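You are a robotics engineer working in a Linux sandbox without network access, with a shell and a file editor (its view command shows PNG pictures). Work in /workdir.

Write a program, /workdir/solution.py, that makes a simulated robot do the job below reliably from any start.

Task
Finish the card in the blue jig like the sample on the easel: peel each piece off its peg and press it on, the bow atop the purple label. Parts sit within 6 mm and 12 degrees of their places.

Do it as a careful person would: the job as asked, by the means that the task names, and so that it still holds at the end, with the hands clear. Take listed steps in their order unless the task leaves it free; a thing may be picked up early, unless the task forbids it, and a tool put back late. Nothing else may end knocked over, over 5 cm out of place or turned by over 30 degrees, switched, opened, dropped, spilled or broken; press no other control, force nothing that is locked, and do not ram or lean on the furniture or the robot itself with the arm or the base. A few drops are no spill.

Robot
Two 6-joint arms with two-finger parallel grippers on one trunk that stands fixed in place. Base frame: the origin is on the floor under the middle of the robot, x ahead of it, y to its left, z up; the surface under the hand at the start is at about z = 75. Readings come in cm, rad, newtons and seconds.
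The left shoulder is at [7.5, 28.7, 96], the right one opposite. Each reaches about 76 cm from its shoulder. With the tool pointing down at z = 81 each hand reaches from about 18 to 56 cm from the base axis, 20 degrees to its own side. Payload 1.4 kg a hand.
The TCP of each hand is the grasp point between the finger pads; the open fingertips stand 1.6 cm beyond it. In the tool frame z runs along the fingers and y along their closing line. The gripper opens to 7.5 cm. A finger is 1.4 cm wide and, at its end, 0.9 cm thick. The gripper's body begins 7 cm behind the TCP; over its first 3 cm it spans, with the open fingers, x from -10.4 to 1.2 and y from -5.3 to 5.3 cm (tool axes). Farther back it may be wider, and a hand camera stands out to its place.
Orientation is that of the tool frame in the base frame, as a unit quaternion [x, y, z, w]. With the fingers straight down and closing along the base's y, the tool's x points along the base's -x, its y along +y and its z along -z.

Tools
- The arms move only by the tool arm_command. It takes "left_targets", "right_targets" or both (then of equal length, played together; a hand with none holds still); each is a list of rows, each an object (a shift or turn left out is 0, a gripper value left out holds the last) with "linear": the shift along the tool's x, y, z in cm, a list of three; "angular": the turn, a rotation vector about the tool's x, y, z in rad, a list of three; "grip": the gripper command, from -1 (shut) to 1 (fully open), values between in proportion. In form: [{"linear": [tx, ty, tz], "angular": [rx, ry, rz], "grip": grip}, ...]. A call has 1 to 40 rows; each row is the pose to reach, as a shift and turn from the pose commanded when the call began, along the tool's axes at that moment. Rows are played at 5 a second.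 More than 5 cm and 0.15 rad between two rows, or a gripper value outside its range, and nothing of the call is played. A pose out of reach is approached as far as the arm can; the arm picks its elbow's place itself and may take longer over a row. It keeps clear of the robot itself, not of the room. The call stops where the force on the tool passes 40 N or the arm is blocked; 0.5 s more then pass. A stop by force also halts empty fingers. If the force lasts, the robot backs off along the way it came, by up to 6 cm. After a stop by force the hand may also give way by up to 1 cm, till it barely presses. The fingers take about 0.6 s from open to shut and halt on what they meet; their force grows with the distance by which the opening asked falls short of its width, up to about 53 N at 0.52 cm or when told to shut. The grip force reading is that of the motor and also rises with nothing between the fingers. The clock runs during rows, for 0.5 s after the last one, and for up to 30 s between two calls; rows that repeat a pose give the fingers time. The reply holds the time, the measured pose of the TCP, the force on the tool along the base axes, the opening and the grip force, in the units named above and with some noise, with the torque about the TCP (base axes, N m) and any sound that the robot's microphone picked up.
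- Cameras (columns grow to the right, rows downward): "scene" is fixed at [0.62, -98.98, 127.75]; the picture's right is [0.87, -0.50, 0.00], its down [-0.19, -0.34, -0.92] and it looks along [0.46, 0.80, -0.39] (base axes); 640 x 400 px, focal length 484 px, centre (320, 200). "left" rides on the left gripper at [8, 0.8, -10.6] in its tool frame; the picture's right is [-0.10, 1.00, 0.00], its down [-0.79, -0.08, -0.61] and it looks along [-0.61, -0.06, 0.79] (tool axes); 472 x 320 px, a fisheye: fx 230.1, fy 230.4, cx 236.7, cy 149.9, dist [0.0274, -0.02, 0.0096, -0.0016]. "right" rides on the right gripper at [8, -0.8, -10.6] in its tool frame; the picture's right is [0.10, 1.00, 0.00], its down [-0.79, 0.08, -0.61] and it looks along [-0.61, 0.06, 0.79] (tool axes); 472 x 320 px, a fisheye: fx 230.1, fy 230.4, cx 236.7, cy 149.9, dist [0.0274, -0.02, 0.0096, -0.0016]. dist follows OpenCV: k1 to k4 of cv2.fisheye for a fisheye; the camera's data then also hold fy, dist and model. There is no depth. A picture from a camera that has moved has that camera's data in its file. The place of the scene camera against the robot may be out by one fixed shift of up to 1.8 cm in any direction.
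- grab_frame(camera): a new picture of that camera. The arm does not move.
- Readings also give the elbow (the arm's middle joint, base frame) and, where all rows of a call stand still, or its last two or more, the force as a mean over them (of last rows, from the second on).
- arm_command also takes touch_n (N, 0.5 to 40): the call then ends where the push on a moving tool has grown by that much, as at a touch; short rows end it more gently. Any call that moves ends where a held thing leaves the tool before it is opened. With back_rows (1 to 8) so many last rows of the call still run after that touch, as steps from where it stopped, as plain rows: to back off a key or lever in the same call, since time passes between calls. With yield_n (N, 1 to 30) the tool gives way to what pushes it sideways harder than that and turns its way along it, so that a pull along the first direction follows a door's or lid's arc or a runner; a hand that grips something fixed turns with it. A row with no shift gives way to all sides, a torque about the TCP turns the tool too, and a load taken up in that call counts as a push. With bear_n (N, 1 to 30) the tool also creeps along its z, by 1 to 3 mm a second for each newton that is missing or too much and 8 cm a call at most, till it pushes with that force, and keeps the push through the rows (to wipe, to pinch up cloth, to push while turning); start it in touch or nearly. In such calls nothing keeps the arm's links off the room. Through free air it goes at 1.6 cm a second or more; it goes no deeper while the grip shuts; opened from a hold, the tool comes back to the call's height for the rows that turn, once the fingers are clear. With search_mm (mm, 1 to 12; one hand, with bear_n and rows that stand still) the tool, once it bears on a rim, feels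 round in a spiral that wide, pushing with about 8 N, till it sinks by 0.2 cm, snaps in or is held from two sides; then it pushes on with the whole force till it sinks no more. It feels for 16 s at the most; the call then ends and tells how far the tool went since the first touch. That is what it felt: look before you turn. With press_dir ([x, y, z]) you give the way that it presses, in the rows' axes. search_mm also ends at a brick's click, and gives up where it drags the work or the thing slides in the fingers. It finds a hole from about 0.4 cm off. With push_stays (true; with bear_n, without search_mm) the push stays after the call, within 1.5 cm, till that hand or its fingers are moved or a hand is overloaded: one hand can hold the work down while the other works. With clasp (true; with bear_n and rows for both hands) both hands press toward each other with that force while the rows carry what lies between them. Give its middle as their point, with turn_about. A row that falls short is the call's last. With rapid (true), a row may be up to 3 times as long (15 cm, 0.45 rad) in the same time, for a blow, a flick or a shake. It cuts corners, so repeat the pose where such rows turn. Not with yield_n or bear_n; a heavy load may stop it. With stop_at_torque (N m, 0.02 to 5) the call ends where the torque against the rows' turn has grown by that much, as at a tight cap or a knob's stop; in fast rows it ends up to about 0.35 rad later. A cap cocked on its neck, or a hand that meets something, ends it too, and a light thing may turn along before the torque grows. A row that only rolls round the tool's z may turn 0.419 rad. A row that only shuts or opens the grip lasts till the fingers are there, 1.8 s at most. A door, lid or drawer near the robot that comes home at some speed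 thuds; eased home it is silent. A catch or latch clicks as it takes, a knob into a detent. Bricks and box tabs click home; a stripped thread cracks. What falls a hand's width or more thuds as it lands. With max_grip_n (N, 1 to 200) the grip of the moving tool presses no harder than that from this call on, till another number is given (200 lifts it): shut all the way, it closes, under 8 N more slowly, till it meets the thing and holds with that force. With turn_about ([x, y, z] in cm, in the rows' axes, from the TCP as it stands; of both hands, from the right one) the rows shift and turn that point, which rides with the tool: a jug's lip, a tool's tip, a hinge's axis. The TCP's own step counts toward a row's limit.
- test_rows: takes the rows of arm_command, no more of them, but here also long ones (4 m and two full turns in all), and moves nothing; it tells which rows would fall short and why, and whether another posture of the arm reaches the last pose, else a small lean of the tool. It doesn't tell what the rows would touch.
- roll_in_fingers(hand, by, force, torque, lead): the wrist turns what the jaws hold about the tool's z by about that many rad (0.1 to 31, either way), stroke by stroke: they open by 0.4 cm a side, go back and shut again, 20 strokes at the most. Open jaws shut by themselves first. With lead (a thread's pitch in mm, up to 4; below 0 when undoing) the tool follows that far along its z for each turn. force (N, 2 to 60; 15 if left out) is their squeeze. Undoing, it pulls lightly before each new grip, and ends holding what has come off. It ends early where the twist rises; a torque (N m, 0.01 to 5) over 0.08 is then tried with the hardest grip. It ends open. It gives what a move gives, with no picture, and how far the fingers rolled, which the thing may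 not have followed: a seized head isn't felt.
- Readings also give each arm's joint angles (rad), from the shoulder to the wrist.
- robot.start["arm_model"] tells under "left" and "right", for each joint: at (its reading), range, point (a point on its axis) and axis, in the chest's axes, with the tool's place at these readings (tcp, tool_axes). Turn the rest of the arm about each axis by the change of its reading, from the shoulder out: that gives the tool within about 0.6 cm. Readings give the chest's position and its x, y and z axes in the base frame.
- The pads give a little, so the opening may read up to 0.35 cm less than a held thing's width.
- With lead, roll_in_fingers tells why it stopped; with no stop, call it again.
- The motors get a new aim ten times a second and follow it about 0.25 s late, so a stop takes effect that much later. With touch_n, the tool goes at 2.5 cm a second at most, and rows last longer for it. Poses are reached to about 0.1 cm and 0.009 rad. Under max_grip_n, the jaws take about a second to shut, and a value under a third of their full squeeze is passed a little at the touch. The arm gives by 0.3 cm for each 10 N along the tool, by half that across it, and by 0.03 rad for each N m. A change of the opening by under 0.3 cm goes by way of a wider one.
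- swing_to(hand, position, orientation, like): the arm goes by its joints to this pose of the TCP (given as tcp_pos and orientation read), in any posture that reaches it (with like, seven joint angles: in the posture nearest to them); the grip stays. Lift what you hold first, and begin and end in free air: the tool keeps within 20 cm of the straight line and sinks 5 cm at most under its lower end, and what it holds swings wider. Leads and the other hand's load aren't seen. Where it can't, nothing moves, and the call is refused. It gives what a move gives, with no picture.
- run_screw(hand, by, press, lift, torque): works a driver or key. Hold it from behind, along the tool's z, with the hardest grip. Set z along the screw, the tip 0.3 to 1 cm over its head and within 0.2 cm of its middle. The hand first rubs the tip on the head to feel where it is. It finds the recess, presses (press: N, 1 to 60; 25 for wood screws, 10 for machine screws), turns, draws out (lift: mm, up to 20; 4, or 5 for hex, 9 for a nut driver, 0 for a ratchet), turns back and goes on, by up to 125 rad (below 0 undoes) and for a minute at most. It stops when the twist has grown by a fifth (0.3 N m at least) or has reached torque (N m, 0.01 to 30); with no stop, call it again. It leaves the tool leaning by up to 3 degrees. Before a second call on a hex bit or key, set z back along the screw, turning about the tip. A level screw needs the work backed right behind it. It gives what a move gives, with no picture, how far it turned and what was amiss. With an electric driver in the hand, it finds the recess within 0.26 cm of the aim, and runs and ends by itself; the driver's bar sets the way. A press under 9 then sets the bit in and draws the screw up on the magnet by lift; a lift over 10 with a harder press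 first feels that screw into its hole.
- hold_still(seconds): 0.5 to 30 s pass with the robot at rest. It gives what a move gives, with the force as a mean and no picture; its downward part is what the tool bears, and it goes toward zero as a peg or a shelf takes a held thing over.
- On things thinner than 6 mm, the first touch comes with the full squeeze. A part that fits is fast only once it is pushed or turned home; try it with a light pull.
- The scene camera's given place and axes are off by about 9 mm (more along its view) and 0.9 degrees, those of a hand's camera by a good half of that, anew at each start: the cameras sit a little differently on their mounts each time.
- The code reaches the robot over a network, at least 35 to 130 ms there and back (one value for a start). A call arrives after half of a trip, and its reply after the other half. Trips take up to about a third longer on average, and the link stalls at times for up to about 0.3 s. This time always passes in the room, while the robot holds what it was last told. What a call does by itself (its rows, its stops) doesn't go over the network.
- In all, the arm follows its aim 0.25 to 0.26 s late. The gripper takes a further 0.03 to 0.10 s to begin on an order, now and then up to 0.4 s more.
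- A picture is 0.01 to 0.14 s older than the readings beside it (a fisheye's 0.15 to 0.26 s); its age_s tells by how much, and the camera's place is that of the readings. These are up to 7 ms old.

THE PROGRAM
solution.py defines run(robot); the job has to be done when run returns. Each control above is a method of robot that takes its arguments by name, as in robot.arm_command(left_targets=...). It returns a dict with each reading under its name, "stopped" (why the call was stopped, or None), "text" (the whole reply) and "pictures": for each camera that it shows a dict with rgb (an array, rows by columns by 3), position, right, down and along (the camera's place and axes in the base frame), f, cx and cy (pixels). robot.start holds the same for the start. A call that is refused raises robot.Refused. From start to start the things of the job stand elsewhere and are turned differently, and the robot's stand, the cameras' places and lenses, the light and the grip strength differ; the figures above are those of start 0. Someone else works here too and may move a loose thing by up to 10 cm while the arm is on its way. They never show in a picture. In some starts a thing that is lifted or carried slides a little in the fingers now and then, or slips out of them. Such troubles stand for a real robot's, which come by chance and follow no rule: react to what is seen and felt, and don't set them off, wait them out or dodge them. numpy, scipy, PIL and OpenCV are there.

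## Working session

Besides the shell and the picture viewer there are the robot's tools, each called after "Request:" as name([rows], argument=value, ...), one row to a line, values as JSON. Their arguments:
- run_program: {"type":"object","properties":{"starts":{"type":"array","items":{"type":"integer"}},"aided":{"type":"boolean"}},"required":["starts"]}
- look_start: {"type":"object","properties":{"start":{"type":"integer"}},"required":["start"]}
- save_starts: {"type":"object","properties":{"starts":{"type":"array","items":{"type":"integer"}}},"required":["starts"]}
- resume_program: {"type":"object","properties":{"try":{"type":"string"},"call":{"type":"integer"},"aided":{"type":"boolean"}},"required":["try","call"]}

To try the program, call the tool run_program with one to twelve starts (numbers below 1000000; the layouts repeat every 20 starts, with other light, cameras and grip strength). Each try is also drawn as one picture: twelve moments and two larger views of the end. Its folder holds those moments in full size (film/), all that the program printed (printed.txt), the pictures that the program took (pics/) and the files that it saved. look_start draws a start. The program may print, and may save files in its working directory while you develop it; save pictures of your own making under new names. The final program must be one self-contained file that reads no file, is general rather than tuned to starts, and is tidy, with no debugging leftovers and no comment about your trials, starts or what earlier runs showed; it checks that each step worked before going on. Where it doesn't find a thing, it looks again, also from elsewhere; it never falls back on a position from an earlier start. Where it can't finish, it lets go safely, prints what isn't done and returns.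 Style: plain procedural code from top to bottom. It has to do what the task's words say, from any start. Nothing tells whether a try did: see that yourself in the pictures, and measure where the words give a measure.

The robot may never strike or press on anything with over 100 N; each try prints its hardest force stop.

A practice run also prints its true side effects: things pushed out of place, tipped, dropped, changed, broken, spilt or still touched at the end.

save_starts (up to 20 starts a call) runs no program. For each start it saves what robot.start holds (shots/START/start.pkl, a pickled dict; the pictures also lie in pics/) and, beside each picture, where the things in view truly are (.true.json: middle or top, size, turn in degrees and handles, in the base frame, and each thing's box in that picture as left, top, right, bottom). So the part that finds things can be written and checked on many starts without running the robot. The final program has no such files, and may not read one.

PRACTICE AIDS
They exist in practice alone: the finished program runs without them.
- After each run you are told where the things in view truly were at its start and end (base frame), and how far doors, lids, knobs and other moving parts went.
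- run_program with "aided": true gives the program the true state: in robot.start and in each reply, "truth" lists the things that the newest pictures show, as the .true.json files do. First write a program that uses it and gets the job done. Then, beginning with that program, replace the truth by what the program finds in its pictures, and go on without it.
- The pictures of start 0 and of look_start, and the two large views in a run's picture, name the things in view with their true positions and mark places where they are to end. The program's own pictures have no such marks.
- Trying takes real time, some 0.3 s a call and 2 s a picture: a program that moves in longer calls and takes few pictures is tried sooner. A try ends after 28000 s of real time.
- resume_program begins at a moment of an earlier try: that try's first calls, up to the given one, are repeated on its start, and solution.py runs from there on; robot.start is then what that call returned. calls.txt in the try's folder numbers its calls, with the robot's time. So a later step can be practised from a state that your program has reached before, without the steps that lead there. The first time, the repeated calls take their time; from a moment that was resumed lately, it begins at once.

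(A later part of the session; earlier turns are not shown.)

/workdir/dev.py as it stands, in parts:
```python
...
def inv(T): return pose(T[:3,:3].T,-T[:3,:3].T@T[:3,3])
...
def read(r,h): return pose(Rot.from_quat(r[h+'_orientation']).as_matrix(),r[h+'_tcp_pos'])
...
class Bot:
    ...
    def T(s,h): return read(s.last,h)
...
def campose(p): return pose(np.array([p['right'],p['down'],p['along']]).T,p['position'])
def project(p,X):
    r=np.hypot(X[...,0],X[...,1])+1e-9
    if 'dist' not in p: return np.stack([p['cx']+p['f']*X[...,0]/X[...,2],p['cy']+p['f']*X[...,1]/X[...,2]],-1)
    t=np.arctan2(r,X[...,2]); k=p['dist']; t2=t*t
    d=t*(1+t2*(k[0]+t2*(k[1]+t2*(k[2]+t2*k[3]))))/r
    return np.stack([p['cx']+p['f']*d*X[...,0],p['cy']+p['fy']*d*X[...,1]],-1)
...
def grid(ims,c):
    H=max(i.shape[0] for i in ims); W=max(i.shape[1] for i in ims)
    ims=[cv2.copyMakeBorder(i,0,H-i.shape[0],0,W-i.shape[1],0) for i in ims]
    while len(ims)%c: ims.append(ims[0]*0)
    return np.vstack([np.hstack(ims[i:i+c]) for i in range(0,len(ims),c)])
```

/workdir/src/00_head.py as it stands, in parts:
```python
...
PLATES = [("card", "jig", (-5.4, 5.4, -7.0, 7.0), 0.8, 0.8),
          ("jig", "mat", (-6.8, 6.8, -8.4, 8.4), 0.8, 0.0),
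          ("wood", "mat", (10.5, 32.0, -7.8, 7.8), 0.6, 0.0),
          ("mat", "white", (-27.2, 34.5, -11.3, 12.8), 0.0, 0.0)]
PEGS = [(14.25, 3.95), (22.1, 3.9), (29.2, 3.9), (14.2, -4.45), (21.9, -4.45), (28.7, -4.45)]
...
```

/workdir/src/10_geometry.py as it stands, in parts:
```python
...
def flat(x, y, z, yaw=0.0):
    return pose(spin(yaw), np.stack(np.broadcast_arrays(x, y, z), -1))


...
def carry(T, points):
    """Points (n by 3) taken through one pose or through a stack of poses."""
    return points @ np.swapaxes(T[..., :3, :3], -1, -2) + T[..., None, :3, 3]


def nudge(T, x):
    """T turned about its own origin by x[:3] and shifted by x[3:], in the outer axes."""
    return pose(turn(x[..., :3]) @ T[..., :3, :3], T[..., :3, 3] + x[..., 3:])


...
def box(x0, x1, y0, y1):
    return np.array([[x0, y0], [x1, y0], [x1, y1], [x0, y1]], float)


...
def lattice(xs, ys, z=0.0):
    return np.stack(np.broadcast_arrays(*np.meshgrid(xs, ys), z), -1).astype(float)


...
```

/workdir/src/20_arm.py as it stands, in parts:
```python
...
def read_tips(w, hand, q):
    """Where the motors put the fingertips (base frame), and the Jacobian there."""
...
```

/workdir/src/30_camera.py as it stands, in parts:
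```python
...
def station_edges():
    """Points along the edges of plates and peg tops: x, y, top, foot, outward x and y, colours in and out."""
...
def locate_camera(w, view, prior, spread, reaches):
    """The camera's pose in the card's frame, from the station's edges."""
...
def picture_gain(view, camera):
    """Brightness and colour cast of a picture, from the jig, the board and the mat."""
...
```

Request:
run_program(starts=[0,2,3,5,7,9,12,19], aided=true)

```text
start 0: the program ran to its end; ended at 71 s after 38 calls; force stops 0; side effects: none; picture: runs/015_start0/film.png
truly, at the start (base frame, cm): moon sticker middle [34.2, -12.7, 75.8], turned -134.0 degrees; round label sticker middle [37.0, 6.2, 75.2], turned -177.0 degrees; pumpkin sticker middle [23.4, -18.6, 75.2], turned -50.0 degrees; bat sticker middle [25.8, -5.7, 75.8], turned 173.0 degrees; banner sticker middle [28.9, 10.4, 76.0], turned -11.0 degrees; ribbon bow middle [40.5, -3.1, 75.4], turned 134.0 degrees; bare black card middle [26.5, 16.0, 75.7], turned -90.0 degrees; glue stick cap middle [45.0, 14.5, 82.8], turned 90.0 degrees; punch lever middle [52.8, -3.5, 80.4], turned to -0.0 degrees (shut 0.0, open 17.0); circle punch middle [53.0, -3.5, 77.3], turned 90.0 degrees; glue stick middle [45.0, 14.5, 79.0], turned 90.0 degrees; sample easel middle [39.2, 34.0, 82.5], turned -76.0 degrees; tablet middle [56.5, -32.4, 75.8], turned 90.0 degrees; purple card strip middle [57.0, 5.5, 75.0], turned 93.0 degrees; burnisher middle [63.0, -17.1, 75.2], turned 90.0 degrees; button dish middle [65.5, -6.0, 76.2], turned 90.0 degrees
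truly, at the end (base frame, cm): moon sticker middle [34.2, -12.7, 75.8], turned -134.0 degrees; round label sticker middle [37.0, 6.2, 75.2], turned -177.0 degrees; pumpkin sticker middle [23.4, -18.6, 75.2], turned -50.0 degrees; bat sticker middle [25.8, -5.7, 75.8], turned 173.0 degrees; banner sticker middle [28.9, 10.4, 76.0], turned -11.0 degrees; ribbon bow middle [40.5, -3.1, 75.4], turned 134.0 degrees; bare black card middle [26.5, 16.0, 75.7], turned -90.0 degrees; glue stick cap middle [45.0, 14.5, 82.8], turned 90.0 degrees; glue stick middle [45.0, 14.5, 79.0], turned 90.0 degrees; sample easel middle [39.2, 34.0, 82.5], turned -76.0 degrees; circle punch middle [53.0, -3.5, 77.3], turned 90.0 degrees; punch lever middle [52.8, -3.5, 80.4], turned to -0.0 degrees (shut 0.0, open 17.0); purple card strip middle [57.0, 5.5, 75.0], turned 93.0 degrees; button dish middle [65.5, -6.0, 76.2], turned 90.0 degrees; press crank middle [71.0, 35.9, 88.2], turned to 0.0 degrees (shut 0.0, open 1440.0); embossing press middle [71.0, 26.0, 83.4], turned 90.0 degrees
truly, parts that move: punch lever turns from 0 (shut) to 17 (open) degrees: -0 at the start, -0 to -0 on the way, -0 at the end; press crank turns from 0 (shut) to 1440 (open) degrees: 0 at the start, 0 to 0 on the way, 0 at the end; tablet power key slides from 0 (shut) to 2 (open) mm: -0 at the start, -0 to -0 on the way, -0 at the end

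start 2: the program ran to its end; ended at 91 s after 48 calls; force stops 0; side effects: none; picture: runs/015_start2/film.png
truly, at the start (base frame, cm): moon sticker middle [44.8, 19.1, 76.0], turned -88.0 degrees; round label sticker middle [27.9, -3.0, 75.7], turned -57.0 degrees; pumpkin sticker middle [37.4, -1.1, 75.8], turned 16.0 degrees; bat sticker middle [30.5, 16.1, 75.7], turned -144.0 degrees; banner sticker middle [28.0, -9.6, 75.2], turned -170.0 degrees; ribbon bow middle [29.7, 10.5, 76.0], turned 22.0 degrees; bare black card middle [36.5, 26.0, 75.7], turned -90.0 degrees; glue stick cap middle [55.0, 24.5, 82.8], turned 90.0 degrees; sample easel middle [42.4, 41.5, 82.5], turned -91.0 degrees; glue stick middle [55.0, 24.5, 79.0], turned 90.0 degrees; punch lever middle [62.8, 6.5, 80.4], turned to -0.0 degrees (shut 0.0, open 17.0); circle punch middle [63.0, 6.5, 77.3], turned 90.0 degrees; purple card strip middle [67.0, 15.5, 75.0], turned 93.0 degrees
truly, at the end (base frame, cm): moon sticker middle [44.8, 19.1, 76.0], turned -88.0 degrees; round label sticker middle [27.9, -3.0, 75.7], turned -57.0 degrees; pumpkin sticker middle [37.4, -1.1, 75.8], turned 16.0 degrees; bat sticker middle [30.5, 16.1, 75.7], turned -144.0 degrees; banner sticker middle [28.0, -9.6, 75.2], turned -170.0 degrees; ribbon bow middle [29.7, 10.5, 76.0], turned 22.0 degrees; glue stick cap middle [55.0, 24.5, 82.8], turned 90.0 degrees; glue stick middle [55.0, 24.5, 79.0], turned 90.0 degrees; bare black card middle [36.5, 26.0, 75.7], turned -90.0 degrees; circle punch middle [63.0, 6.5, 77.3], turned 90.0 degrees; punch lever middle [62.8, 6.5, 80.4], turned to -0.0 degrees (shut 0.0, open 17.0); purple card strip middle [67.0, 15.5, 75.0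], turned 93.0 degrees; sample easel middle [42.4, 41.5, 82.5], turned -91.0 degrees; button dish middle [75.5, 4.0, 76.2], turned 90.0 degrees; burnisher middle [73.0, -7.1, 75.2], turned 90.0 degrees; embossing press middle [81.0, 36.0, 83.4], turned 90.0 degrees
truly, parts that move: punch lever turns from 0 (shut) to 17 (open) degrees: -0 at the start, -0 to -0 on the way, -0 at the end; tablet power key slides from 0 (shut) to 2 (open) mm: -0 at the start, -0 to -0 on the way, -0 at the end

start 3: the program ran to its end; ended at 72 s after 38 calls; force stops 0; side effects: none; picture: runs/015_start3/film.png
truly, at the start (base frame, cm): moon sticker middle [40.6, -5.9, 75.6], turned -56.0 degrees; round label sticker middle [24.4, 11.3, 76.0], turned 75.0 degrees; pumpkin sticker middle [24.1, -17.7, 75.6], turned -131.0 degrees; bat sticker middle [37.4, 8.5, 75.9], turned 73.0 degrees; banner sticker middle [30.9, -3.8, 75.8], turned 137.0 degrees; ribbon bow middle [28.6, 5.3, 76.0], turned -42.0 degrees; bare black card middle [31.5, 16.0, 75.7], turned -90.0 degrees; glue stick cap middle [50.0, 14.5, 82.8], turned 90.0 degrees; glue stick middle [50.0, 14.5, 79.0], turned 90.0 degrees; sample easel middle [30.8, 34.3, 82.5], turned -71.0 degrees; punch lever middle [57.8, -3.5, 80.4], turned to -0.0 degrees (shut 0.0, open 17.0); circle punch middle [58.0, -3.5, 77.3], turned 90.0 degrees; purple card strip middle [62.0, 5.5, 75.0], turned 93.0 degrees; tablet middle [61.5, -32.4, 75.8], turned 90.0 degrees
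truly, at the end (base frame, cm): moon sticker middle [40.6, -5.9, 75.6], turned -56.0 degrees; round label sticker middle [24.4, 11.3, 76.0], turned 75.0 degrees; pumpkin sticker middle [24.1, -17.7, 75.6], turned -131.0 degrees; bat sticker middle [37.4, 8.5, 75.9], turned 73.0 degrees; banner sticker middle [30.9, -3.8, 75.8], turned 137.0 degrees; ribbon bow middle [28.6, 5.3, 76.0], turned -42.0 degrees; bare black card middle [31.5, 16.0, 75.7], turned -90.0 degrees; sample easel middle [30.8, 34.3, 82.5], turned -71.0 degrees; glue stick middle [50.0, 14.5, 79.0], turned 90.0 degrees; circle punch middle [58.0, -3.5, 77.3], turned 90.0 degrees; punch lever middle [57.8, -3.5, 80.4], turned to -0.0 degrees (shut 0.0, open 17.0); purple card strip middle [62.0, 5.5, 75.0], turned 93.0 degrees; press crank middle [76.0, 35.9, 88.2], turned to 0.0 degrees (shut 0.0, open 1440.0)
truly, parts that move: punch lever turns from 0 (shut) to 17 (open) degrees: -0 at the start, -0 to -0 on the way, -0 at the end; press crank turns from 0 (shut) to 1440 (open) degrees: 0 at the start, 0 to 0 on the way, 0 at the end; tablet power key slides from 0 (shut) to 2 (open) mm: -0 at the start, -0 to -0 on the way, -0 at the end

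start 5: the program ran to its end; ended at 70 s after 38 calls; force stops 0; side effects: none; picture: runs/015_start5/film.png
truly, at the start (base frame, cm): moon sticker middle [52.3, -9.3, 75.5], turned 25.0 degrees; round label sticker middle [42.3, -13.5, 75.8], turned -176.0 degrees; pumpkin sticker middle [54.7, -23.3, 75.2], turned 123.0 degrees; bat sticker middle [32.0, -21.6, 75.5], turned -97.0 degrees; banner sticker middle [41.8, 1.5, 76.0], turned -34.0 degrees; ribbon bow middle [44.3, -26.2, 76.0], turned 74.0 degrees; bare black card middle [41.5, 6.0, 75.7], turned -90.0 degrees; sample easel middle [51.3, 23.9, 82.5], turned -124.0 degrees; glue stick cap middle [60.0, 4.5, 82.8], turned 90.0 degrees; punch lever middle [67.8, -13.5, 80.4], turned to -0.0 degrees (shut 0.0, open 17.0); circle punch middle [68.0, -13.5, 77.3], turned 90.0 degrees; glue stick middle [60.0, 4.5, 79.0], turned 90.0 degrees
truly, at the end (base frame, cm): moon sticker middle [52.3, -9.3, 75.5], turned 25.0 degrees; round label sticker middle [42.3, -13.5, 75.8], turned -176.0 degrees; pumpkin sticker middle [54.7, -23.3, 75.2], turned 123.0 degrees; bat sticker middle [32.0, -21.6, 75.5], turned -97.0 degrees; banner sticker middle [41.8, 1.5, 76.0], turned -34.0 degrees; ribbon bow middle [44.3, -26.2, 76.0], turned 74.0 degrees; bare black card middle [41.5, 6.0, 75.7], turned -90.0 degrees; glue stick cap middle [60.0, 4.5, 82.8], turned 90.0 degrees; glue stick middle [60.0, 4.5, 79.0], turned 90.0 degrees; sample easel middle [51.3, 23.9, 82.5], turned -124.0 degrees; circle punch middle [68.0, -13.5, 77.3], turned 90.0 degrees; punch lever middle [67.8, -13.5, 80.4], turned to -0.0 degrees (shut 0.0, open 17.0); purple card strip middle [72.0, -4.5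, 75.0], turned 93.0 degrees; tablet power key middle [68.0, -28.7, 75.8], slid to -0.0 (shut 0.0, open 0.2)
truly, parts that move: punch lever turns from 0 (shut) to 17 (open) degrees: -0 at the start, -0 to -0 on the way, -0 at the end; tablet power key slides from 0 (shut) to 2 (open) mm: -0 at the start, -0 to -0 on the way, -0 at the end

start 7: the program ran to its end; ended at 60 s after 38 calls; force stops 0; side effects: none; picture: runs/015_start7/film.png
truly, at the start (base frame, cm): moon sticker middle [35.4, 13.8, 76.0], turned 125.0 degrees; round label sticker middle [41.7, -9.6, 75.2], turned 98.0 degrees; pumpkin sticker middle [41.4, -1.9, 75.6], turned 136.0 degrees; bat sticker middle [30.8, 4.3, 75.8], turned -152.0 degrees; banner sticker middle [24.2, 12.3, 75.5], turned 156.0 degrees; ribbon bow middle [21.9, 5.7, 75.4], turned 45.0 degrees; sample easel middle [32.1, 36.7, 82.5], turned -92.0 degrees; bare black card middle [31.5, 21.0, 75.7], turned -90.0 degrees; glue stick cap middle [50.0, 19.5, 82.8], turned 90.0 degrees; glue stick middle [50.0, 19.5, 79.0], turned 90.0 degrees; tablet middle [61.5, -27.4, 75.8], turned 90.0 degrees; bare acrylic block middle [64.9, -47.1, 75.9], turned 130.0 degrees; punch lever middle [57.8, 1.5, 80.4], turned to -0.0 degrees (shut 0.0, open 17.0); purple card strip middle [62.0, 10.5, 75.0], turned 93.0 degrees; circle punch middle [58.0, 1.5, 77.3], turned 90.0 degrees
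truly, at the end (base frame, cm): moon sticker middle [35.4, 13.8, 76.0], turned 125.0 degrees; round label sticker middle [41.7, -9.6, 75.2], turned 98.0 degrees; pumpkin sticker middle [41.4, -1.9, 75.6], turned 136.0 degrees; bat sticker middle [30.8, 4.3, 75.8], turned -152.0 degrees; banner sticker middle [24.2, 12.3, 75.5], turned 156.0 degrees; ribbon bow middle [21.9, 5.7, 75.4], turned 45.0 degrees; bare black card middle [31.5, 21.0, 75.7], turned -90.0 degrees; glue stick cap middle [50.0, 19.5, 82.8], turned 90.0 degrees; glue stick middle [50.0, 19.5, 79.0], turned 90.0 degrees; circle punch middle [58.0, 1.5, 77.3], turned 90.0 degrees; punch lever middle [57.8, 1.5, 80.4], turned to -0.0 degrees (shut 0.0, open 17.0); purple card strip middle [62.0, 10.5, 75.0], turned 93.0 degrees; sample easel middle [32.1, 36.7, 82.5], turned -92.0 degrees; craft button middle [71.5, 7.5, 75.1], turned 90.0 degrees; button dish middle [70.5, -1.0, 76.2], turned 90.0 degrees; tablet middle [61.5, -27.4, 75.8], turned 90.0 degrees
truly, parts that move: punch lever turns from 0 (shut) to 17 (open) degrees: -0 at the start, -0 to -0 on the way, -0 at the end; press crank turns from 0 (shut) to 1440 (open) degrees: 0 at the start, 0 to 0 on the way, 0 at the end; tablet power key slides from 0 (shut) to 2 (open) mm: -0 at the start, -0 to -0 on the way, -0 at the end

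start 9: the program ran to its end; ended at 70 s after 37 calls; force stops 0; side effects: none; picture: runs/015_start9/film.png
truly, at the start (base frame, cm): moon sticker middle [35.5, -3.3, 77.8], turned -90.0 degrees; round label sticker middle [42.2, -2.5, 75.2], turned -149.0 degrees; pumpkin sticker middle [43.5, -24.3, 75.2], turned -137.0 degrees; bat sticker middle [24.7, -20.6, 75.8], turned 133.0 degrees; banner sticker middle [24.2, -15.3, 75.8], turned -4.0 degrees; ribbon bow middle [42.7, -11.0, 75.4], turned 38.0 degrees; bare black card middle [31.5, 11.0, 75.7], turned -90.0 degrees; glue stick cap middle [50.0, 9.5, 82.8], turned 90.0 degrees; glue stick middle [50.0, 9.5, 79.0], turned 90.0 degrees; sample easel middle [42.6, 28.1, 82.5], turned -106.0 degrees; punch lever middle [57.8, -8.5, 80.4], turned to -0.0 degrees (shut 0.0, open 17.0); circle punch middle [58.0, -8.5, 77.3], turned 90.0 degrees; purple card strip middle [62.0, 0.5, 75.0], turned 93.0 degrees
truly, at the end (base frame, cm): moon sticker middle [35.5, -3.3, 77.8], turned -90.0 degrees; round label sticker middle [42.2, -2.5, 75.2], turned -149.0 degrees; pumpkin sticker middle [43.5, -24.3, 75.2], turned -137.0 degrees; bat sticker middle [24.7, -20.6, 75.8], turned 133.0 degrees; banner sticker middle [24.2, -15.3, 75.8], turned -4.0 degrees; ribbon bow middle [42.7, -11.0, 75.4], turned 38.0 degrees; bare black card middle [31.5, 11.0, 75.7], turned -90.0 degrees; glue stick middle [50.0, 9.5, 79.0], turned 90.0 degrees; glue stick cap middle [50.0, 9.5, 82.8], turned 90.0 degrees; circle punch middle [58.0, -8.5, 77.3], turned 90.0 degrees; sample easel middle [42.6, 28.1, 82.5], turned -106.0 degrees; punch lever middle [57.8, -8.5, 80.4], turned to -0.0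 degrees (shut 0.0, open 17.0); purple card strip middle [62.0, 0.5, 75.0], turned 93.0 degrees; tablet power key middle [58.0, -23.7, 75.8], slid to -0.0 (shut 0.0, open 0.2); button dish middle [70.5, -11.0, 76.2], turned 90.0 degrees; burnisher middle [68.0, -22.1, 75.2], turned 90.0 degrees
truly, parts that move: punch lever turns from 0 (shut) to 17 (open) degrees: -0 at the start, -0 to -0 on the way, -0 at the end; press crank turns from 0 (shut) to 1440 (open) degrees: 0 at the start, 0 to 0 on the way, 0 at the end; steel roller turns from -10 (shut) to 1100 (open) degrees: 0 at the start, 0 to 0 on the way, 0 at the end; tablet power key slides from 0 (shut) to 2 (open) mm: -0 at the start, -0 to -0 on the way, -0 at the end

start 12: the program ran to its end; ended at 73 s after 38 calls; force stops 0; side effects: none; picture: runs/015_start12/film.png
truly, at the start (base frame, cm): moon sticker middle [33.1, 2.1, 75.7], turned 14.0 degrees; round label sticker middle [52.7, 2.6, 75.2], turned 123.0 degrees; pumpkin sticker middle [41.4, -19.8, 75.2], turned -177.0 degrees; bat sticker middle [52.7, -4.3, 75.2], turned 135.0 degrees; banner sticker middle [38.6, 8.6, 75.8], turned 19.0 degrees; ribbon bow middle [40.2, -4.1, 76.0], turned -90.0 degrees; bare black card middle [41.5, 16.0, 75.7], turned -90.0 degrees; glue stick cap middle [60.0, 14.5, 82.8], turned 90.0 degrees; sample easel middle [51.1, 32.8, 82.5], turned -124.0 degrees; glue stick middle [60.0, 14.5, 79.0], turned 90.0 degrees; punch lever middle [67.8, -3.5, 80.4], turned to -0.0 degrees (shut 0.0, open 17.0); circle punch middle [68.0, -3.5, 77.3], turned 90.0 degrees
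truly, at the end (base frame, cm): moon sticker middle [33.1, 2.1, 75.7], turned 14.0 degrees; round label sticker middle [52.7, 2.6, 75.2], turned 123.0 degrees; pumpkin sticker middle [41.4, -19.8, 75.2], turned -177.0 degrees; bat sticker middle [52.7, -4.3, 75.2], turned 135.0 degrees; banner sticker middle [38.6, 8.6, 75.8], turned 19.0 degrees; ribbon bow middle [40.2, -4.1, 76.0], turned -90.0 degrees; bare black card middle [41.5, 16.0, 75.7], turned -90.0 degrees; sample easel middle [51.1, 32.8, 82.5], turned -124.0 degrees; glue stick cap middle [60.0, 14.5, 82.8], turned 90.0 degrees; glue stick middle [60.0, 14.5, 79.0], turned 90.0 degrees; circle punch middle [68.0, -3.5, 77.3], turned 90.0 degrees; punch lever middle [67.8, -3.5, 80.4], turned to -0.0 degrees (shut 0.0, open 17.0); purple card strip middle [72.0, 5.5, 75.0], turned 93.0 degrees; tablet power key middle [68.0, -18.7, 75.8], slid to -0.0 (shut 0.0, open 0.2)
truly, parts that move: punch lever turns from 0 (shut) to 17 (open) degrees: -0 at the start, -0 to -0 on the way, -0 at the end; tablet power key slides from 0 (shut) to 2 (open) mm: -0 at the start, -0 to -0 on the way, -0 at the end

start 19: the program ran to its end; ended at 77 s after 42 calls; force stops 0; side effects: none; picture: runs/015_start19/film.png
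truly, at the start (base frame, cm): moon sticker middle [23.6, 5.7, 76.0], turned 154.0 degrees; round label sticker middle [17.2, -23.2, 75.2], turned -118.0 degrees; pumpkin sticker middle [39.7, -16.6, 75.2], turned -171.0 degrees; bat sticker middle [17.0, -11.9, 75.6], turned -177.0 degrees; banner sticker middle [34.8, -10.7, 75.7], turned -99.0 degrees; ribbon bow middle [35.2, 3.6, 76.0], turned -62.0 degrees; glue stick cap middle [45.0, 9.5, 82.8], turned 90.0 degrees; bare black card middle [26.5, 11.0, 75.7], turned -90.0 degrees; glue stick middle [45.0, 9.5, 79.0], turned 90.0 degrees; sample easel middle [36.8, 26.8, 82.5], turned -94.0 degrees; punch lever middle [52.8, -8.5, 80.4], turned to -0.0 degrees (shut 0.0, open 17.0); circle punch middle [53.0, -8.5, 77.3], turned 90.0 degrees; purple card strip middle [57.0, 0.5, 75.0], turned 93.0 degrees; craft button middle [66.5, -2.5, 75.1], turned 90.0 degrees; tablet middle [56.5, -37.4, 75.8], turned 90.0 degrees; burnisher middle [63.0, -22.1, 75.2], turned 90.0 degrees
truly, at the end (base frame, cm): moon sticker middle [23.6, 5.7, 76.0], turned 154.0 degrees; round label sticker middle [17.2, -23.2, 75.2], turned -118.0 degrees; pumpkin sticker middle [39.7, -16.6, 75.2], turned -171.0 degrees; bat sticker middle [17.0, -11.9, 75.6], turned -177.0 degrees; banner sticker middle [34.8, -10.7, 75.7], turned -99.0 degrees; ribbon bow middle [35.2, 3.6, 76.0], turned -62.0 degrees; bare black card middle [26.5, 11.0, 75.7], turned -90.0 degrees; glue stick middle [45.0, 9.5, 79.0], turned 90.0 degrees; glue stick cap middle [45.0, 9.5, 82.8], turned 90.0 degrees; sample easel middle [36.8, 26.8, 82.5], turned -94.0 degrees; circle punch middle [53.0, -8.5, 77.3], turned 90.0 degrees; punch lever middle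 [52.8, -8.5, 80.4], turned to -0.0 degrees (shut 0.0, open 17.0); purple card strip middle [57.0, 0.5, 75.0], turned 93.0 degrees; tablet power key middle [53.0, -23.7, 75.8], slid to -0.0 (shut 0.0, open 0.2); craft button middle [66.5, -2.5, 75.1], turned 90.0 degrees; press crank middle [71.0, 30.9, 88.2], turned to 0.0 degrees (shut 0.0, open 1440.0)
truly, parts that move: punch lever turns from 0 (shut) to 17 (open) degrees: -0 at the start, -0 to -0 on the way, -0 at the end; steel roller turns from -10 (shut) to 1100 (open) degrees: 0 at the start, 0 to 0 on the way, 0 at the end; press crank turns from 0 (shut) to 1440 (open) degrees: 0 at the start, 0 to 0 on the way, 0 at the end; tablet power key slides from 0 (shut) to 2 (open) mm: -0 at the start, -0 to -0 on the way, -0 at the end
```

```bash
cd /workdir && grep -h station runs/015_*/log.txt | cut -c1-70; cat > off.py <<'E'
import sys,time,pickle,glob; sys.path.insert(0,'/workdir')
import dev
exec(''.join(open(f).read() for f in sorted(glob.glob('/workdir/src/[0-9]*.py'))))
np.set_printoptions(precision=2,suppress=True,linewidth=200)
NAMES={'moon':'moon sticker','label':'round label sticker','pumpkin':'pumpkin sticker','bat':'bat sticker','banner':'banner sticker','bow':'ribbon bow'}
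def load(f):
    D=pickle.load(open(f,'rb'))
    w=dict(D,edges=station_edges(),load={},pieces={},at_work=set(),reading=D['start'])
    for v in D['views']:
        v['image']=v['rgb'].astype(np.float32); v['free']=v['free'].astype(np.float32)
        if 'gain' not in v: v['gain']=picture_gain(v,v['camera'])
    w['true']={}
    for n,k in NAMES.items():
        t=D['truth'][k]; p=carry(inv(D['W']),np.array([t['centre']]))[0]
        w['true'][n]=(p,np.radians(t['yaw']+90),t['tilt'])
    return w
FILES=sorted(glob.glob('/workdir/runs/01[45]_*/data.pkl'))
E
cat > /tmp/ba.py <<'E'
exec(open('/workdir/off.py').read())
from scipy.sparse import lil_matrix
V=[];M=[]
E0=station_edges()
# group id for each edge: plate*4+side, pegs 16+k
gid=[]
for i,(_,_,b,_,_) in enumerate(PLATES):
    c=box(*b)
    for j,(a,bb) in enumerate(zip(c,np.roll(c,-1,0))): gid+=[i*4+j]*len(np.arange(.3,np.linalg.norm(bb-a)-.2,.5))
gid=np.array(gid+[16+k for k in range(6) for _ in range(12)])
keep={}
_fit=fit_edges
def fit_edges(view,prior,spread,reaches,fe):
    cam,ag=_fit(view,prior,spread,reaches,fe); keep['m']=fe(cam,3); return cam,ag
for f in FILES:
    w=load(f)
    for v in w['views'][4:]:
        cam,ag=locate_camera(w,v,v['camera'],(.012,.2),(12,7,4,3)); P,px,n=keep['m']
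        if ag<100: continue
        idx=np.array([np.argmin(np.abs(E0[:,:2]-p[:2]).sum(1)) for p in P]); V.append((v,cam,P,px,n,idx))
print(len(V))
def pts(g,P,idx):
    P=P.copy(); k=gid[idx]; pl=k<16; out=E0[idx,4:6]
    top=np.abs(P[:,2]-E0[idx,2])<1e-6
    P[pl,:2]+=g[k[pl],None]*out[pl]
    P[~pl,:2]+=g[16:28].reshape(6,2)[k[~pl]-16]+g[28]*out[~pl]; P[~pl,2]+=g[29]
    P[(k<8)&top,2]+=g[30]; P[(k>=8)&(k<12)&top,2]+=g[31]
    return P
g=np.zeros(34)
def miss(g,x,it):
    v,cam,P,px,n,idx=it; v=dict(v,f=v['f']*(1+g[32]*.01),fy=v['fy']*(1+g[32]*.01))
    return ((project(v,nudge(cam,x),pts(g,P,idx))-px)*n).sum(1)
X=np.zeros((len(V),6))
for it in range(5):
    A=np.eye(34)*1.;b=-g*1.
    for k in (0,1,2,3): A[k,k]+=1e7; b[k]-=1e7*g[k]
    A[30,30]+=1e7; b[30]-=1e7*g[30]
    st=[]
    for x,v in zip(X,V):
        r=miss(g,x,v); wt=1/(1+(r/.4)**2)/.16
        Jg=np.array([(miss(g+1e-4*e,x,v)-r)/1e-4 for e in np.eye(34)]).T; Jx=np.array([(miss(g,x+1e-5*e,v)-r)/1e-5 for e in np.eye(6)]).T
        Hx=np.linalg.inv(Jx.T@(wt[:,None]*Jx)+np.eye(6)); B=Jg.T@(wt[:,None]*Jx)
        A+=Jg.T@(wt[:,None]*Jg)-B@Hx@B.T; b+=-Jg.T@(wt*r)+B@Hx@Jx.T@(wt*r); st.append((Hx,B,Jx.T@(wt*r)))
    d=np.linalg.solve(A,b); g+=d
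    for x,(Hx,B,e) in zip(X,st): x-=Hx@(e+B.T@d)
    print(np.median(np.abs(np.concatenate([miss(g,x,v) for x,v in zip(X,V)]))))
print('sides(bottom,right,top,left)\n',g[:16].reshape(4,4)); print(np.array(PEGS)+g[16:28].reshape(6,2)); print('r,pegtop,jig,board,f%',g[28:33])
E
python /tmp/ba.py
```

```text
station [0.26 0.38 0.04] -90.33690973870846 [480, 386, 333, 408, 504, 
station [-0.09  0.12 -0.11] -89.9143540768306 [539, 586, 434, 429, 507
station [ 0.09 -0.01  0.14] -89.53335648181412 [371, 453, 364, 417, 42
station [-0.18 -0.2   0.04] -90.31144564562862 [437, 343, 410, 433, 51
station [ 0.15 -0.14  0.04] -90.36511854120833 [482, 572, 419, 477, 52
station [-0.28 -0.26  0.04] -90.11078791556402 [471, 556, 404, 401, 56
station [ 0.08 -0.27 -0.07] -90.11776765747709 [513, 253, 403, 493, 58
station [-0.05  0.22 -0.1 ] -89.82792512457164 [460, 541, 416, 425, 49
136
0.15945978429091234
0.15393818677007298
0.15188164007657604
0.15123606130572995
0.15090189997846137
sides(bottom,right,top,left)
 [[ 0.   -0.    0.   -0.  ]
 [ 0.   -0.02  0.    0.04]
 [ 0.07  0.12  0.05  0.03]
 [ 0.09  0.15  0.07  0.22]]
[[14.14  3.95]
 [22.07  3.95]
 [29.21  3.95]
 [14.14 -4.47]
 [21.87 -4.47]
 [28.72 -4.47]]
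r,pegtop,jig,board,f% [-0.   -0.07 -0.    0.02 -0.17]
```

```bash
cd /workdir && cat > /tmp/a.py <<'E'
exec(open('/workdir/off.py').read())
rows={n:[] for n in NAMES}
for f in FILES:
    w=load(f)
    for v in w['views']:
        n=v['tag']
        if n in NAMES and w['true'][n][2]==0:
            p,yaw,_=w['true'][n]; T=flat(p[0],p[1],p[2]+(.4 if n=='bow' else .2),yaw)
            g=lattice(np.arange(-3.3,3.3,.03),np.arange(3.3,-3.3,-.03)); px=project(v,v['camera'],g@T[:3,:3].T+T[:3,3])
            rows[n].append(np.clip(cv2.remap(v['image'],px.astype(np.float32),None,cv2.INTER_CUBIC)/v['gain'],0,255).astype(np.uint8))
ims=[]
for n in rows: ims+=(rows[n]+[rows[n][0]*0]*7)[:7]
dev.wr('v/a.png',dev.grid(ims,7))
E
python /tmp/a.py
```

```text
(no output)
```

View /workdir/v/a.png

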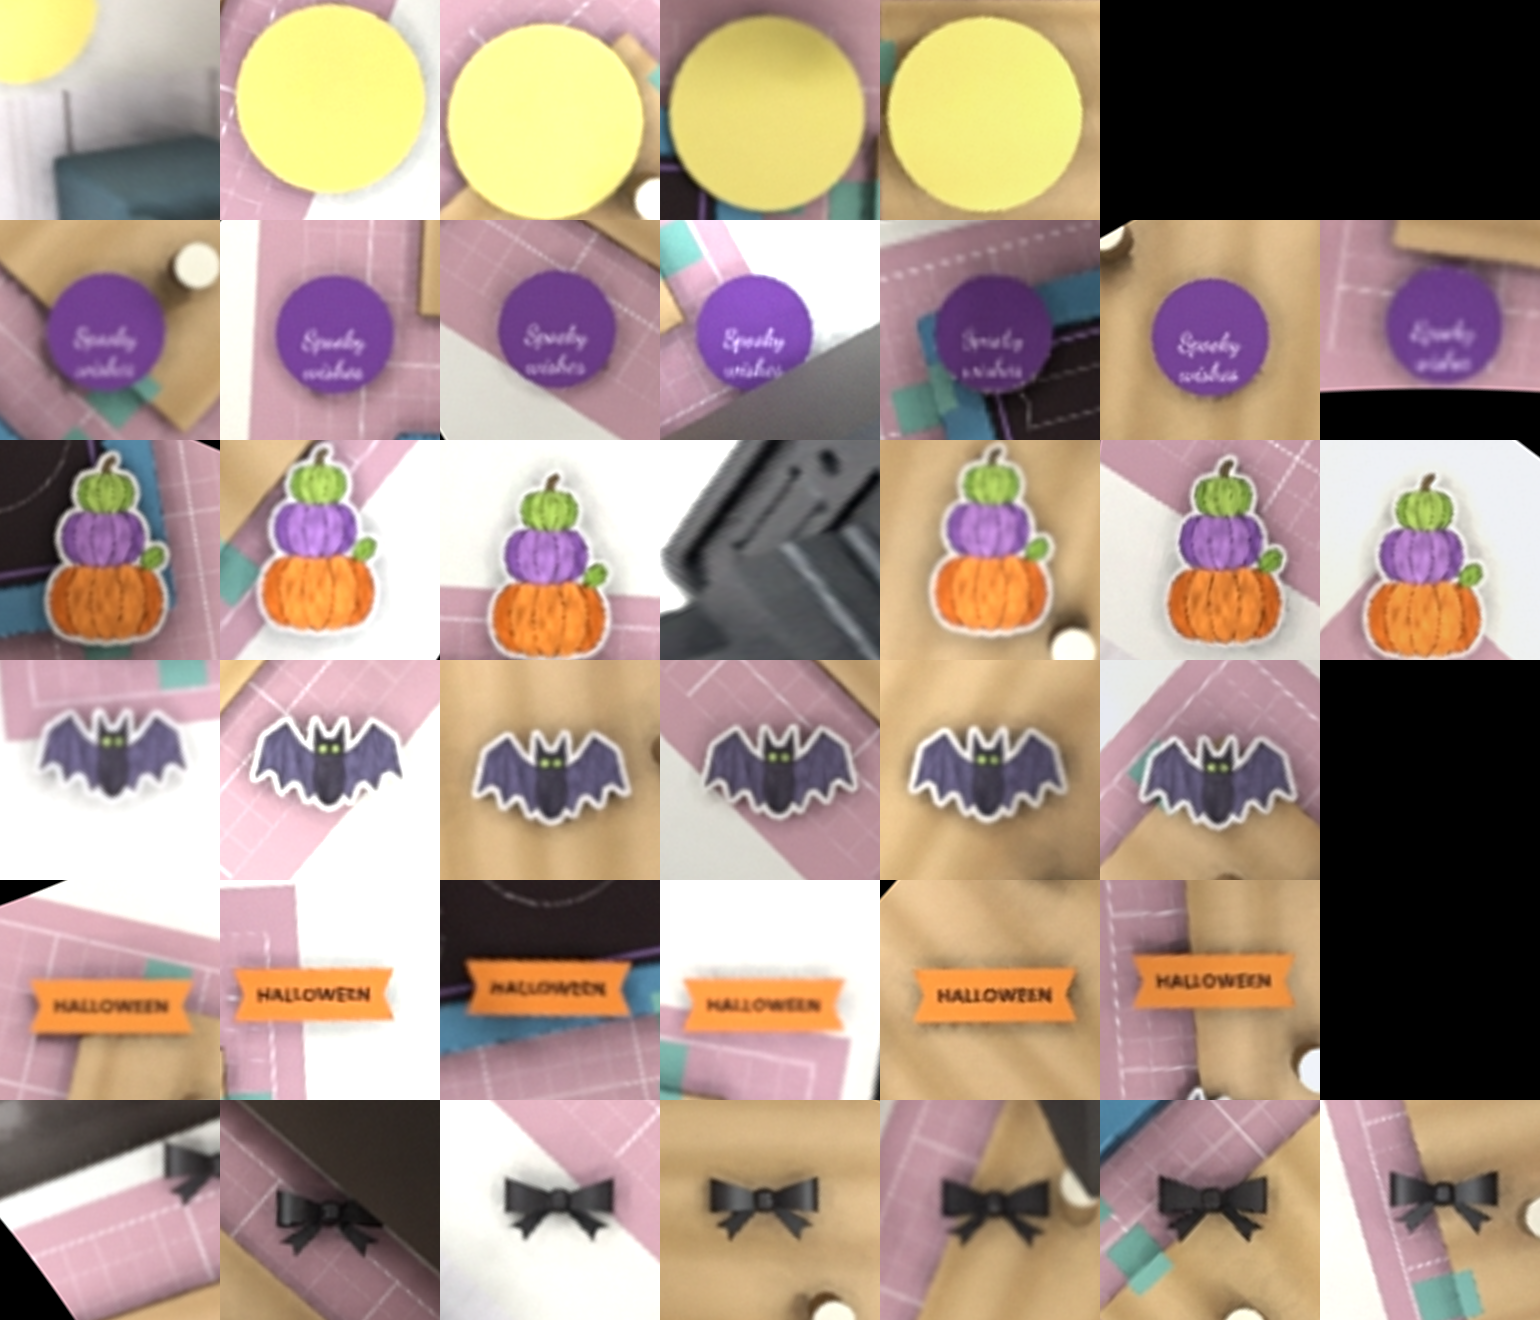

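```bash
cd /workdir && cat runs/015_start2/log.txt runs/015_start12/log.txt | cut -c1-150; cat > /tmp/a.py <<'E'
exec(open('/workdir/off.py').read())
ims=[]
for r,tags in (('014_start16',('moon','bow')),('014_start17',('bat','banner')),('015_start12',('pumpkin',)),('015_start0',('pumpkin',))):
    w=load(f'runs/{r}/data.pkl')
    for v in w['views']:
        if v['tag'] in tags:
            im=cv2.resize(v['rgb'],None,fx=1.5,fy=1.5)
            for u in project(v,v['camera'],w['edges'][:,:3]): cv2.circle(im,tuple((u*1.5).astype(int).tolist()),1,(0,255,0),-1)
            for n,(p,_,_) in w['true'].items(): cv2.circle(im,tuple((project(v,v['camera'],p)*1.5).astype(int).tolist()),3,(255,0,0),-1)
            ims.append(im[:330]); print(r,v['tag'],v['q'],v['age_s'])
dev.wr('v/a.png',dev.grid(ims,2))
E
python /tmp/a.py
```

```text
station [-0.18 -0.2   0.04] -90.31144564562862 [437, 343, 410, 433, 513, 382]
survey left 286 [0.74 0.75 0.78] [ 8.17 -3.87 11.77] [-0.02 -0.23  0.16  0.01  0.02 -0.01]
survey left 268 [0.93 0.96 1.  ] [10.47  7.91 11.99] [ 0.08 -0.05 -0.12 -0.18 -0.05  0.04]
survey left 257 [0.79 0.81 0.83] [21.18 -6.62 12.2 ] [ 0.4  -0.12  0.06  0.05  0.11 -0.09]
survey left 373 [0.67 0.68 0.7 ] [22.78  4.72 11.4 ] [ 0.3  -0.18 -0.11 -0.19  0.03 -0.09]
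survey left 221 [0.79 0.81 0.83] [ 32.88 -10.2   11.32] [ 0.48 -0.29  0.05  0.07  0.2  -0.37]
survey right 197 [0.94 0.97 1.  ] [30.02  6.47 11.83] [-0.44 -0.23  0.08 -0.02 -0.06 -0.14]
banner right 268 [0.87 0.9  0.93] [32.95 -9.22  5.65] [-0.14 -0.38 -0.28  0.11  0.02  0.11]
label right 269 [0.84 0.86 0.9 ] [32.7  -9.26  5.7 ] [-0.09 -0.29 -0.21  0.07  0.02  0.09]
pumpkin right 331 [0.83 0.85 0.9 ] [24.69 -2.08  5.85] [-0.17 -0.14  0.09  0.02 -0.16 -0.13]
bow right 280 [0.83 0.85 0.91] [18.58 -6.48  6.01] [-0.21 -0.21  0.3   0.02 -0.16 -0.16]
bat right 276 [0.95 0.98 1.05] [10.03 -8.34  6.09] [-0.39 -0.48 -0.06 -0.03 -0.3  -0.18]
moon left 243 [0.97 1.   1.04] [ 8.69 10.78  6.16] [-0.12  0.14 -0.23 -0.22 -0.03  0.14]
station [-0.09  0.12 -0.11] -89.9143540768306 [539, 586, 434, 429, 507, 447]
survey left 336 [1.01 1.01 0.98] [ 5.95 -4.02 11.44] [ 0.01 -0.03 -0.11  0.01  0.01 -0.06]
survey left 402 [1.01 1.   0.98] [10.39  3.54 10.54] [ 0.19 -0.24  0.02 -0.09  0.07 -0.06]
survey left 265 [0.85 0.84 0.8 ] [ 22.24 -10.58  11.24] [ 0.36 -0.34 -0.09  0.1   0.03 -0.2 ]
survey left 326 [0.85 0.84 0.81] [22.07 -6.61 10.31] [ 0.63 -0.27 -0.21 -0.    0.08 -0.23]
survey right 267 [0.77 0.74 0.69] [29.63 -6.94 11.56] [-0.23 -0.1  -0.25  0.03 -0.06 -0.12]
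survey right 248 [0.82 0.79 0.73] [29.42  6.2  12.68] [-0.08 -0.07  0.15 -0.14 -0.01  0.  ]
pumpkin right 239 [0.71 0.68 0.65] [32.88 -2.24  5.2 ] [-0.16 -0.23 -0.01  0.03 -0.07  0.1 ]
bat right 231 [1.08 1.05 1.01] [18.15  8.07  4.74] [-0.22  0.21 -0.03  0.04 -0.4  -0.06]
bow right 284 [0.91 0.88 0.84] [18.58 -5.17  5.4 ] [-0.4  -0.32 -0.09  0.09 -0.25 -0.13]
moon right 190 [0.85 0.82 0.79] [ 11.22 -11.59   5.36] [-0.75 -0.89  0.04  0.23 -0.17 -0.27]
label right 254 [1.03 1.   0.96] [11.61  7.42  5.43] [-0.22  0.23  0.2  -0.07 -0.19 -0.14]
banner right 282 [0.98 0.95 0.92] [ 6.91 -7.1   4.89] [-0.85 -0.33  0.27  0.   -0.18 -0.35]
014_start16 moon [ 0.34  1.33  0.    0.35  1.15  1.27 -0.7 ] 0.176
014_start16 bow [ 0.93  0.89  0.    1.26  1.22  1.74 -0.87] 0.189
014_start17 banner [ 0.48  0.65  0.    1.76  0.93  1.7  -0.69] 0.251
014_start17 bat [0.69 0.98 0.   1.   1.14 1.51 0.02] 0.243
015_start12 pumpkin [ 0.63  0.52  0.    1.89  0.76  1.87 -1.47] 0.173
015_start0 pumpkin [ 0.97  0.39  0.    2.12  0.84  1.72 -0.55] 0.163
```

View /workdir/v/a.png

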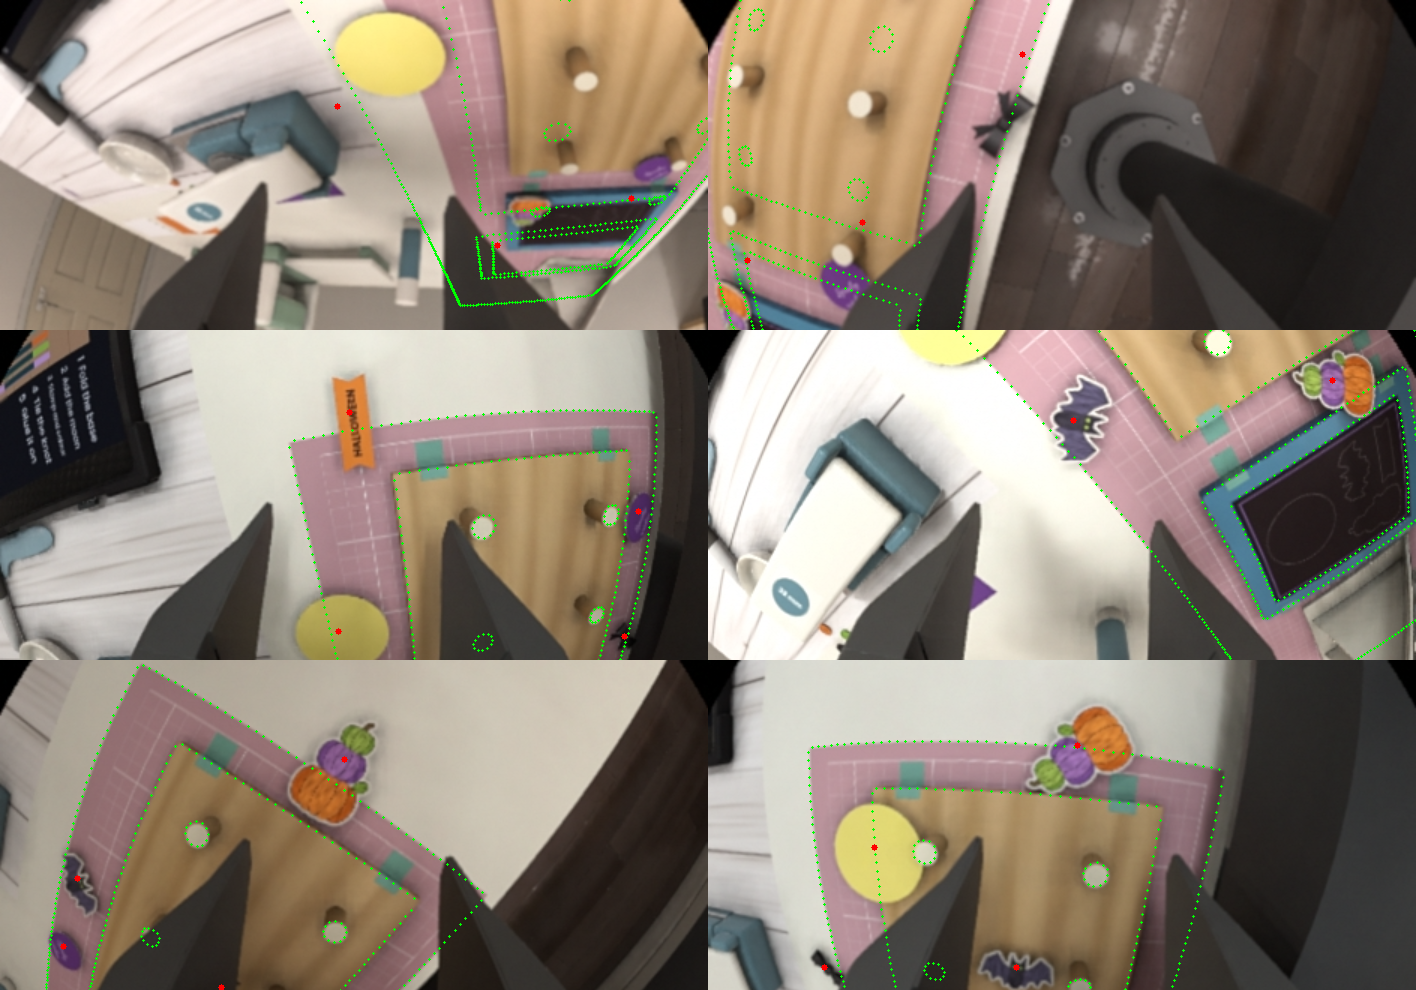

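```bash
cd /workdir && sed -n '20,36p' runs/015_start2/calls.txt | cut -c1-260; echo; sed -n '27,36p' runs/014_start16/calls.txt | cut -c1-260; cat > /tmp/a.py <<'E'
exec(open('/workdir/off.py').read())
for r in ('014_start16','015_start2'):
    w=load(f'runs/{r}/data.pkl')
    for v in w['views'][10:]:
        h=v['hand']; T=read_tips(w,h,v['q'])[0]; C=dev.campose(v); m=inv(T)@C
        print(r,v['tag'],h,v['q'],'mount',m[:3,3],T[:3,3])
E
python /tmp/a.py
```

```text
20 41.3 s grab_frame
21 48.5 s arm_command
22 50.3 s arm_command
23 51.9 s arm_command
24 56.6 s arm_command
25 57.8 s arm_command
26 58.0 s grab_frame
27 61.2 s arm_command
28 62.1 s arm_command
29 62.9 s arm_command
30 63.0 s grab_frame
31 64.2 s arm_command
32 65.1 s arm_command
33 65.9 s arm_command
34 66.0 s grab_frame
35 68.7 s arm_command
36 68.8 s grab_frame

27 64.3 s arm_command
28 64.4 s grab_frame
29 68.5 s arm_command
30 68.7 s grab_frame
31 72.1 s arm_command
32 72.2 s grab_frame
33 75.1 s arm_command
34 75.2 s grab_frame
35 84.2 s arm_command
36 85.7 s arm_command
014_start16 survey right [ 0.68  0.32  0.    1.88  0.96  1.83 -1.69] mount [  7.93  -0.93 -12.34] [ 37.64 -15.51  87.46]
014_start16 survey right [ 0.51  0.99  0.    0.84  1.36  1.84 -1.6 ] mount [  8.04  -0.76 -12.44] [ 52.51 -14.46  85.91]
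014_start16 bat right [ 0.66  0.33  0.    2.21  0.62  1.82 -1.7 ] mount [  7.99  -0.86 -12.3 ] [ 34.65 -18.64  80.13]
014_start16 banner right [ 0.55  1.    0.    1.1   1.09  1.83 -1.57] mount [  7.93  -0.88 -12.41] [ 50.86 -13.16  78.92]
014_start16 moon right [ 0.34  1.33  0.    0.35  1.15  1.27 -0.7 ] mount [  7.75  -0.84 -12.36] [59.27 -8.27 80.15]
014_start16 bow right [ 0.93  0.89  0.    1.26  1.22  1.74 -0.87] mount [  7.92  -0.83 -12.38] [33.84 -3.44 80.66]
014_start16 label right [ 0.99  1.    0.    1.07  1.12  1.86 -1.64] mount [  8.05  -0.79 -12.36] [40.13  4.67 79.96]
014_start16 pumpkin left [ 0.67  1.06  0.    0.96  1.15  1.84 -1.45] mount [  7.99   0.84 -12.3 ] [49.52  6.93 79.81]
015_start2 survey left [ 1.27  0.61  0.    1.46  1.06  1.82 -1.69] mount [  7.9    0.72 -12.08] [26.72 -7.58 86.95]
015_start2 survey right [ 0.82  0.85  0.    1.06  1.3   1.84 -1.23] mount [  7.89  -0.79 -12.26] [42.49 -3.93 87.42]
015_start2 banner right [ 1.    0.31  0.    2.1   0.68  1.6  -1.29] mount [  8.07  -0.82 -12.23] [26.44 -6.59 81.18]
015_start2 label right [ 1.01  0.32  0.    2.1   0.68  1.6  -1.29] mount [  7.99  -0.85 -12.26] [26.4  -6.35 81.23]
015_start2 pumpkin right [ 1.05  0.76  0.    1.45  0.97  1.8  -1.25] mount [  7.95  -0.91 -12.26] [33.6   1.74 81.44]
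015_start2 bow right [ 1.22  0.85  0.    1.27  1.06  1.82 -1.23] mount [  8.07  -0.91 -12.13] [29.05  7.94 81.67]
015_start2 bat right [ 1.23  1.05  0.    0.82  1.23  1.57 -1.6 ] mount [  8.07  -0.88 -12.25] [27.2  16.83 82.  ]
015_start2 moon left [ 0.29  0.95  0.    1.04  1.18  1.56 -0.05] mount [  7.99   0.86 -12.29] [47.33 17.59 81.38]
```

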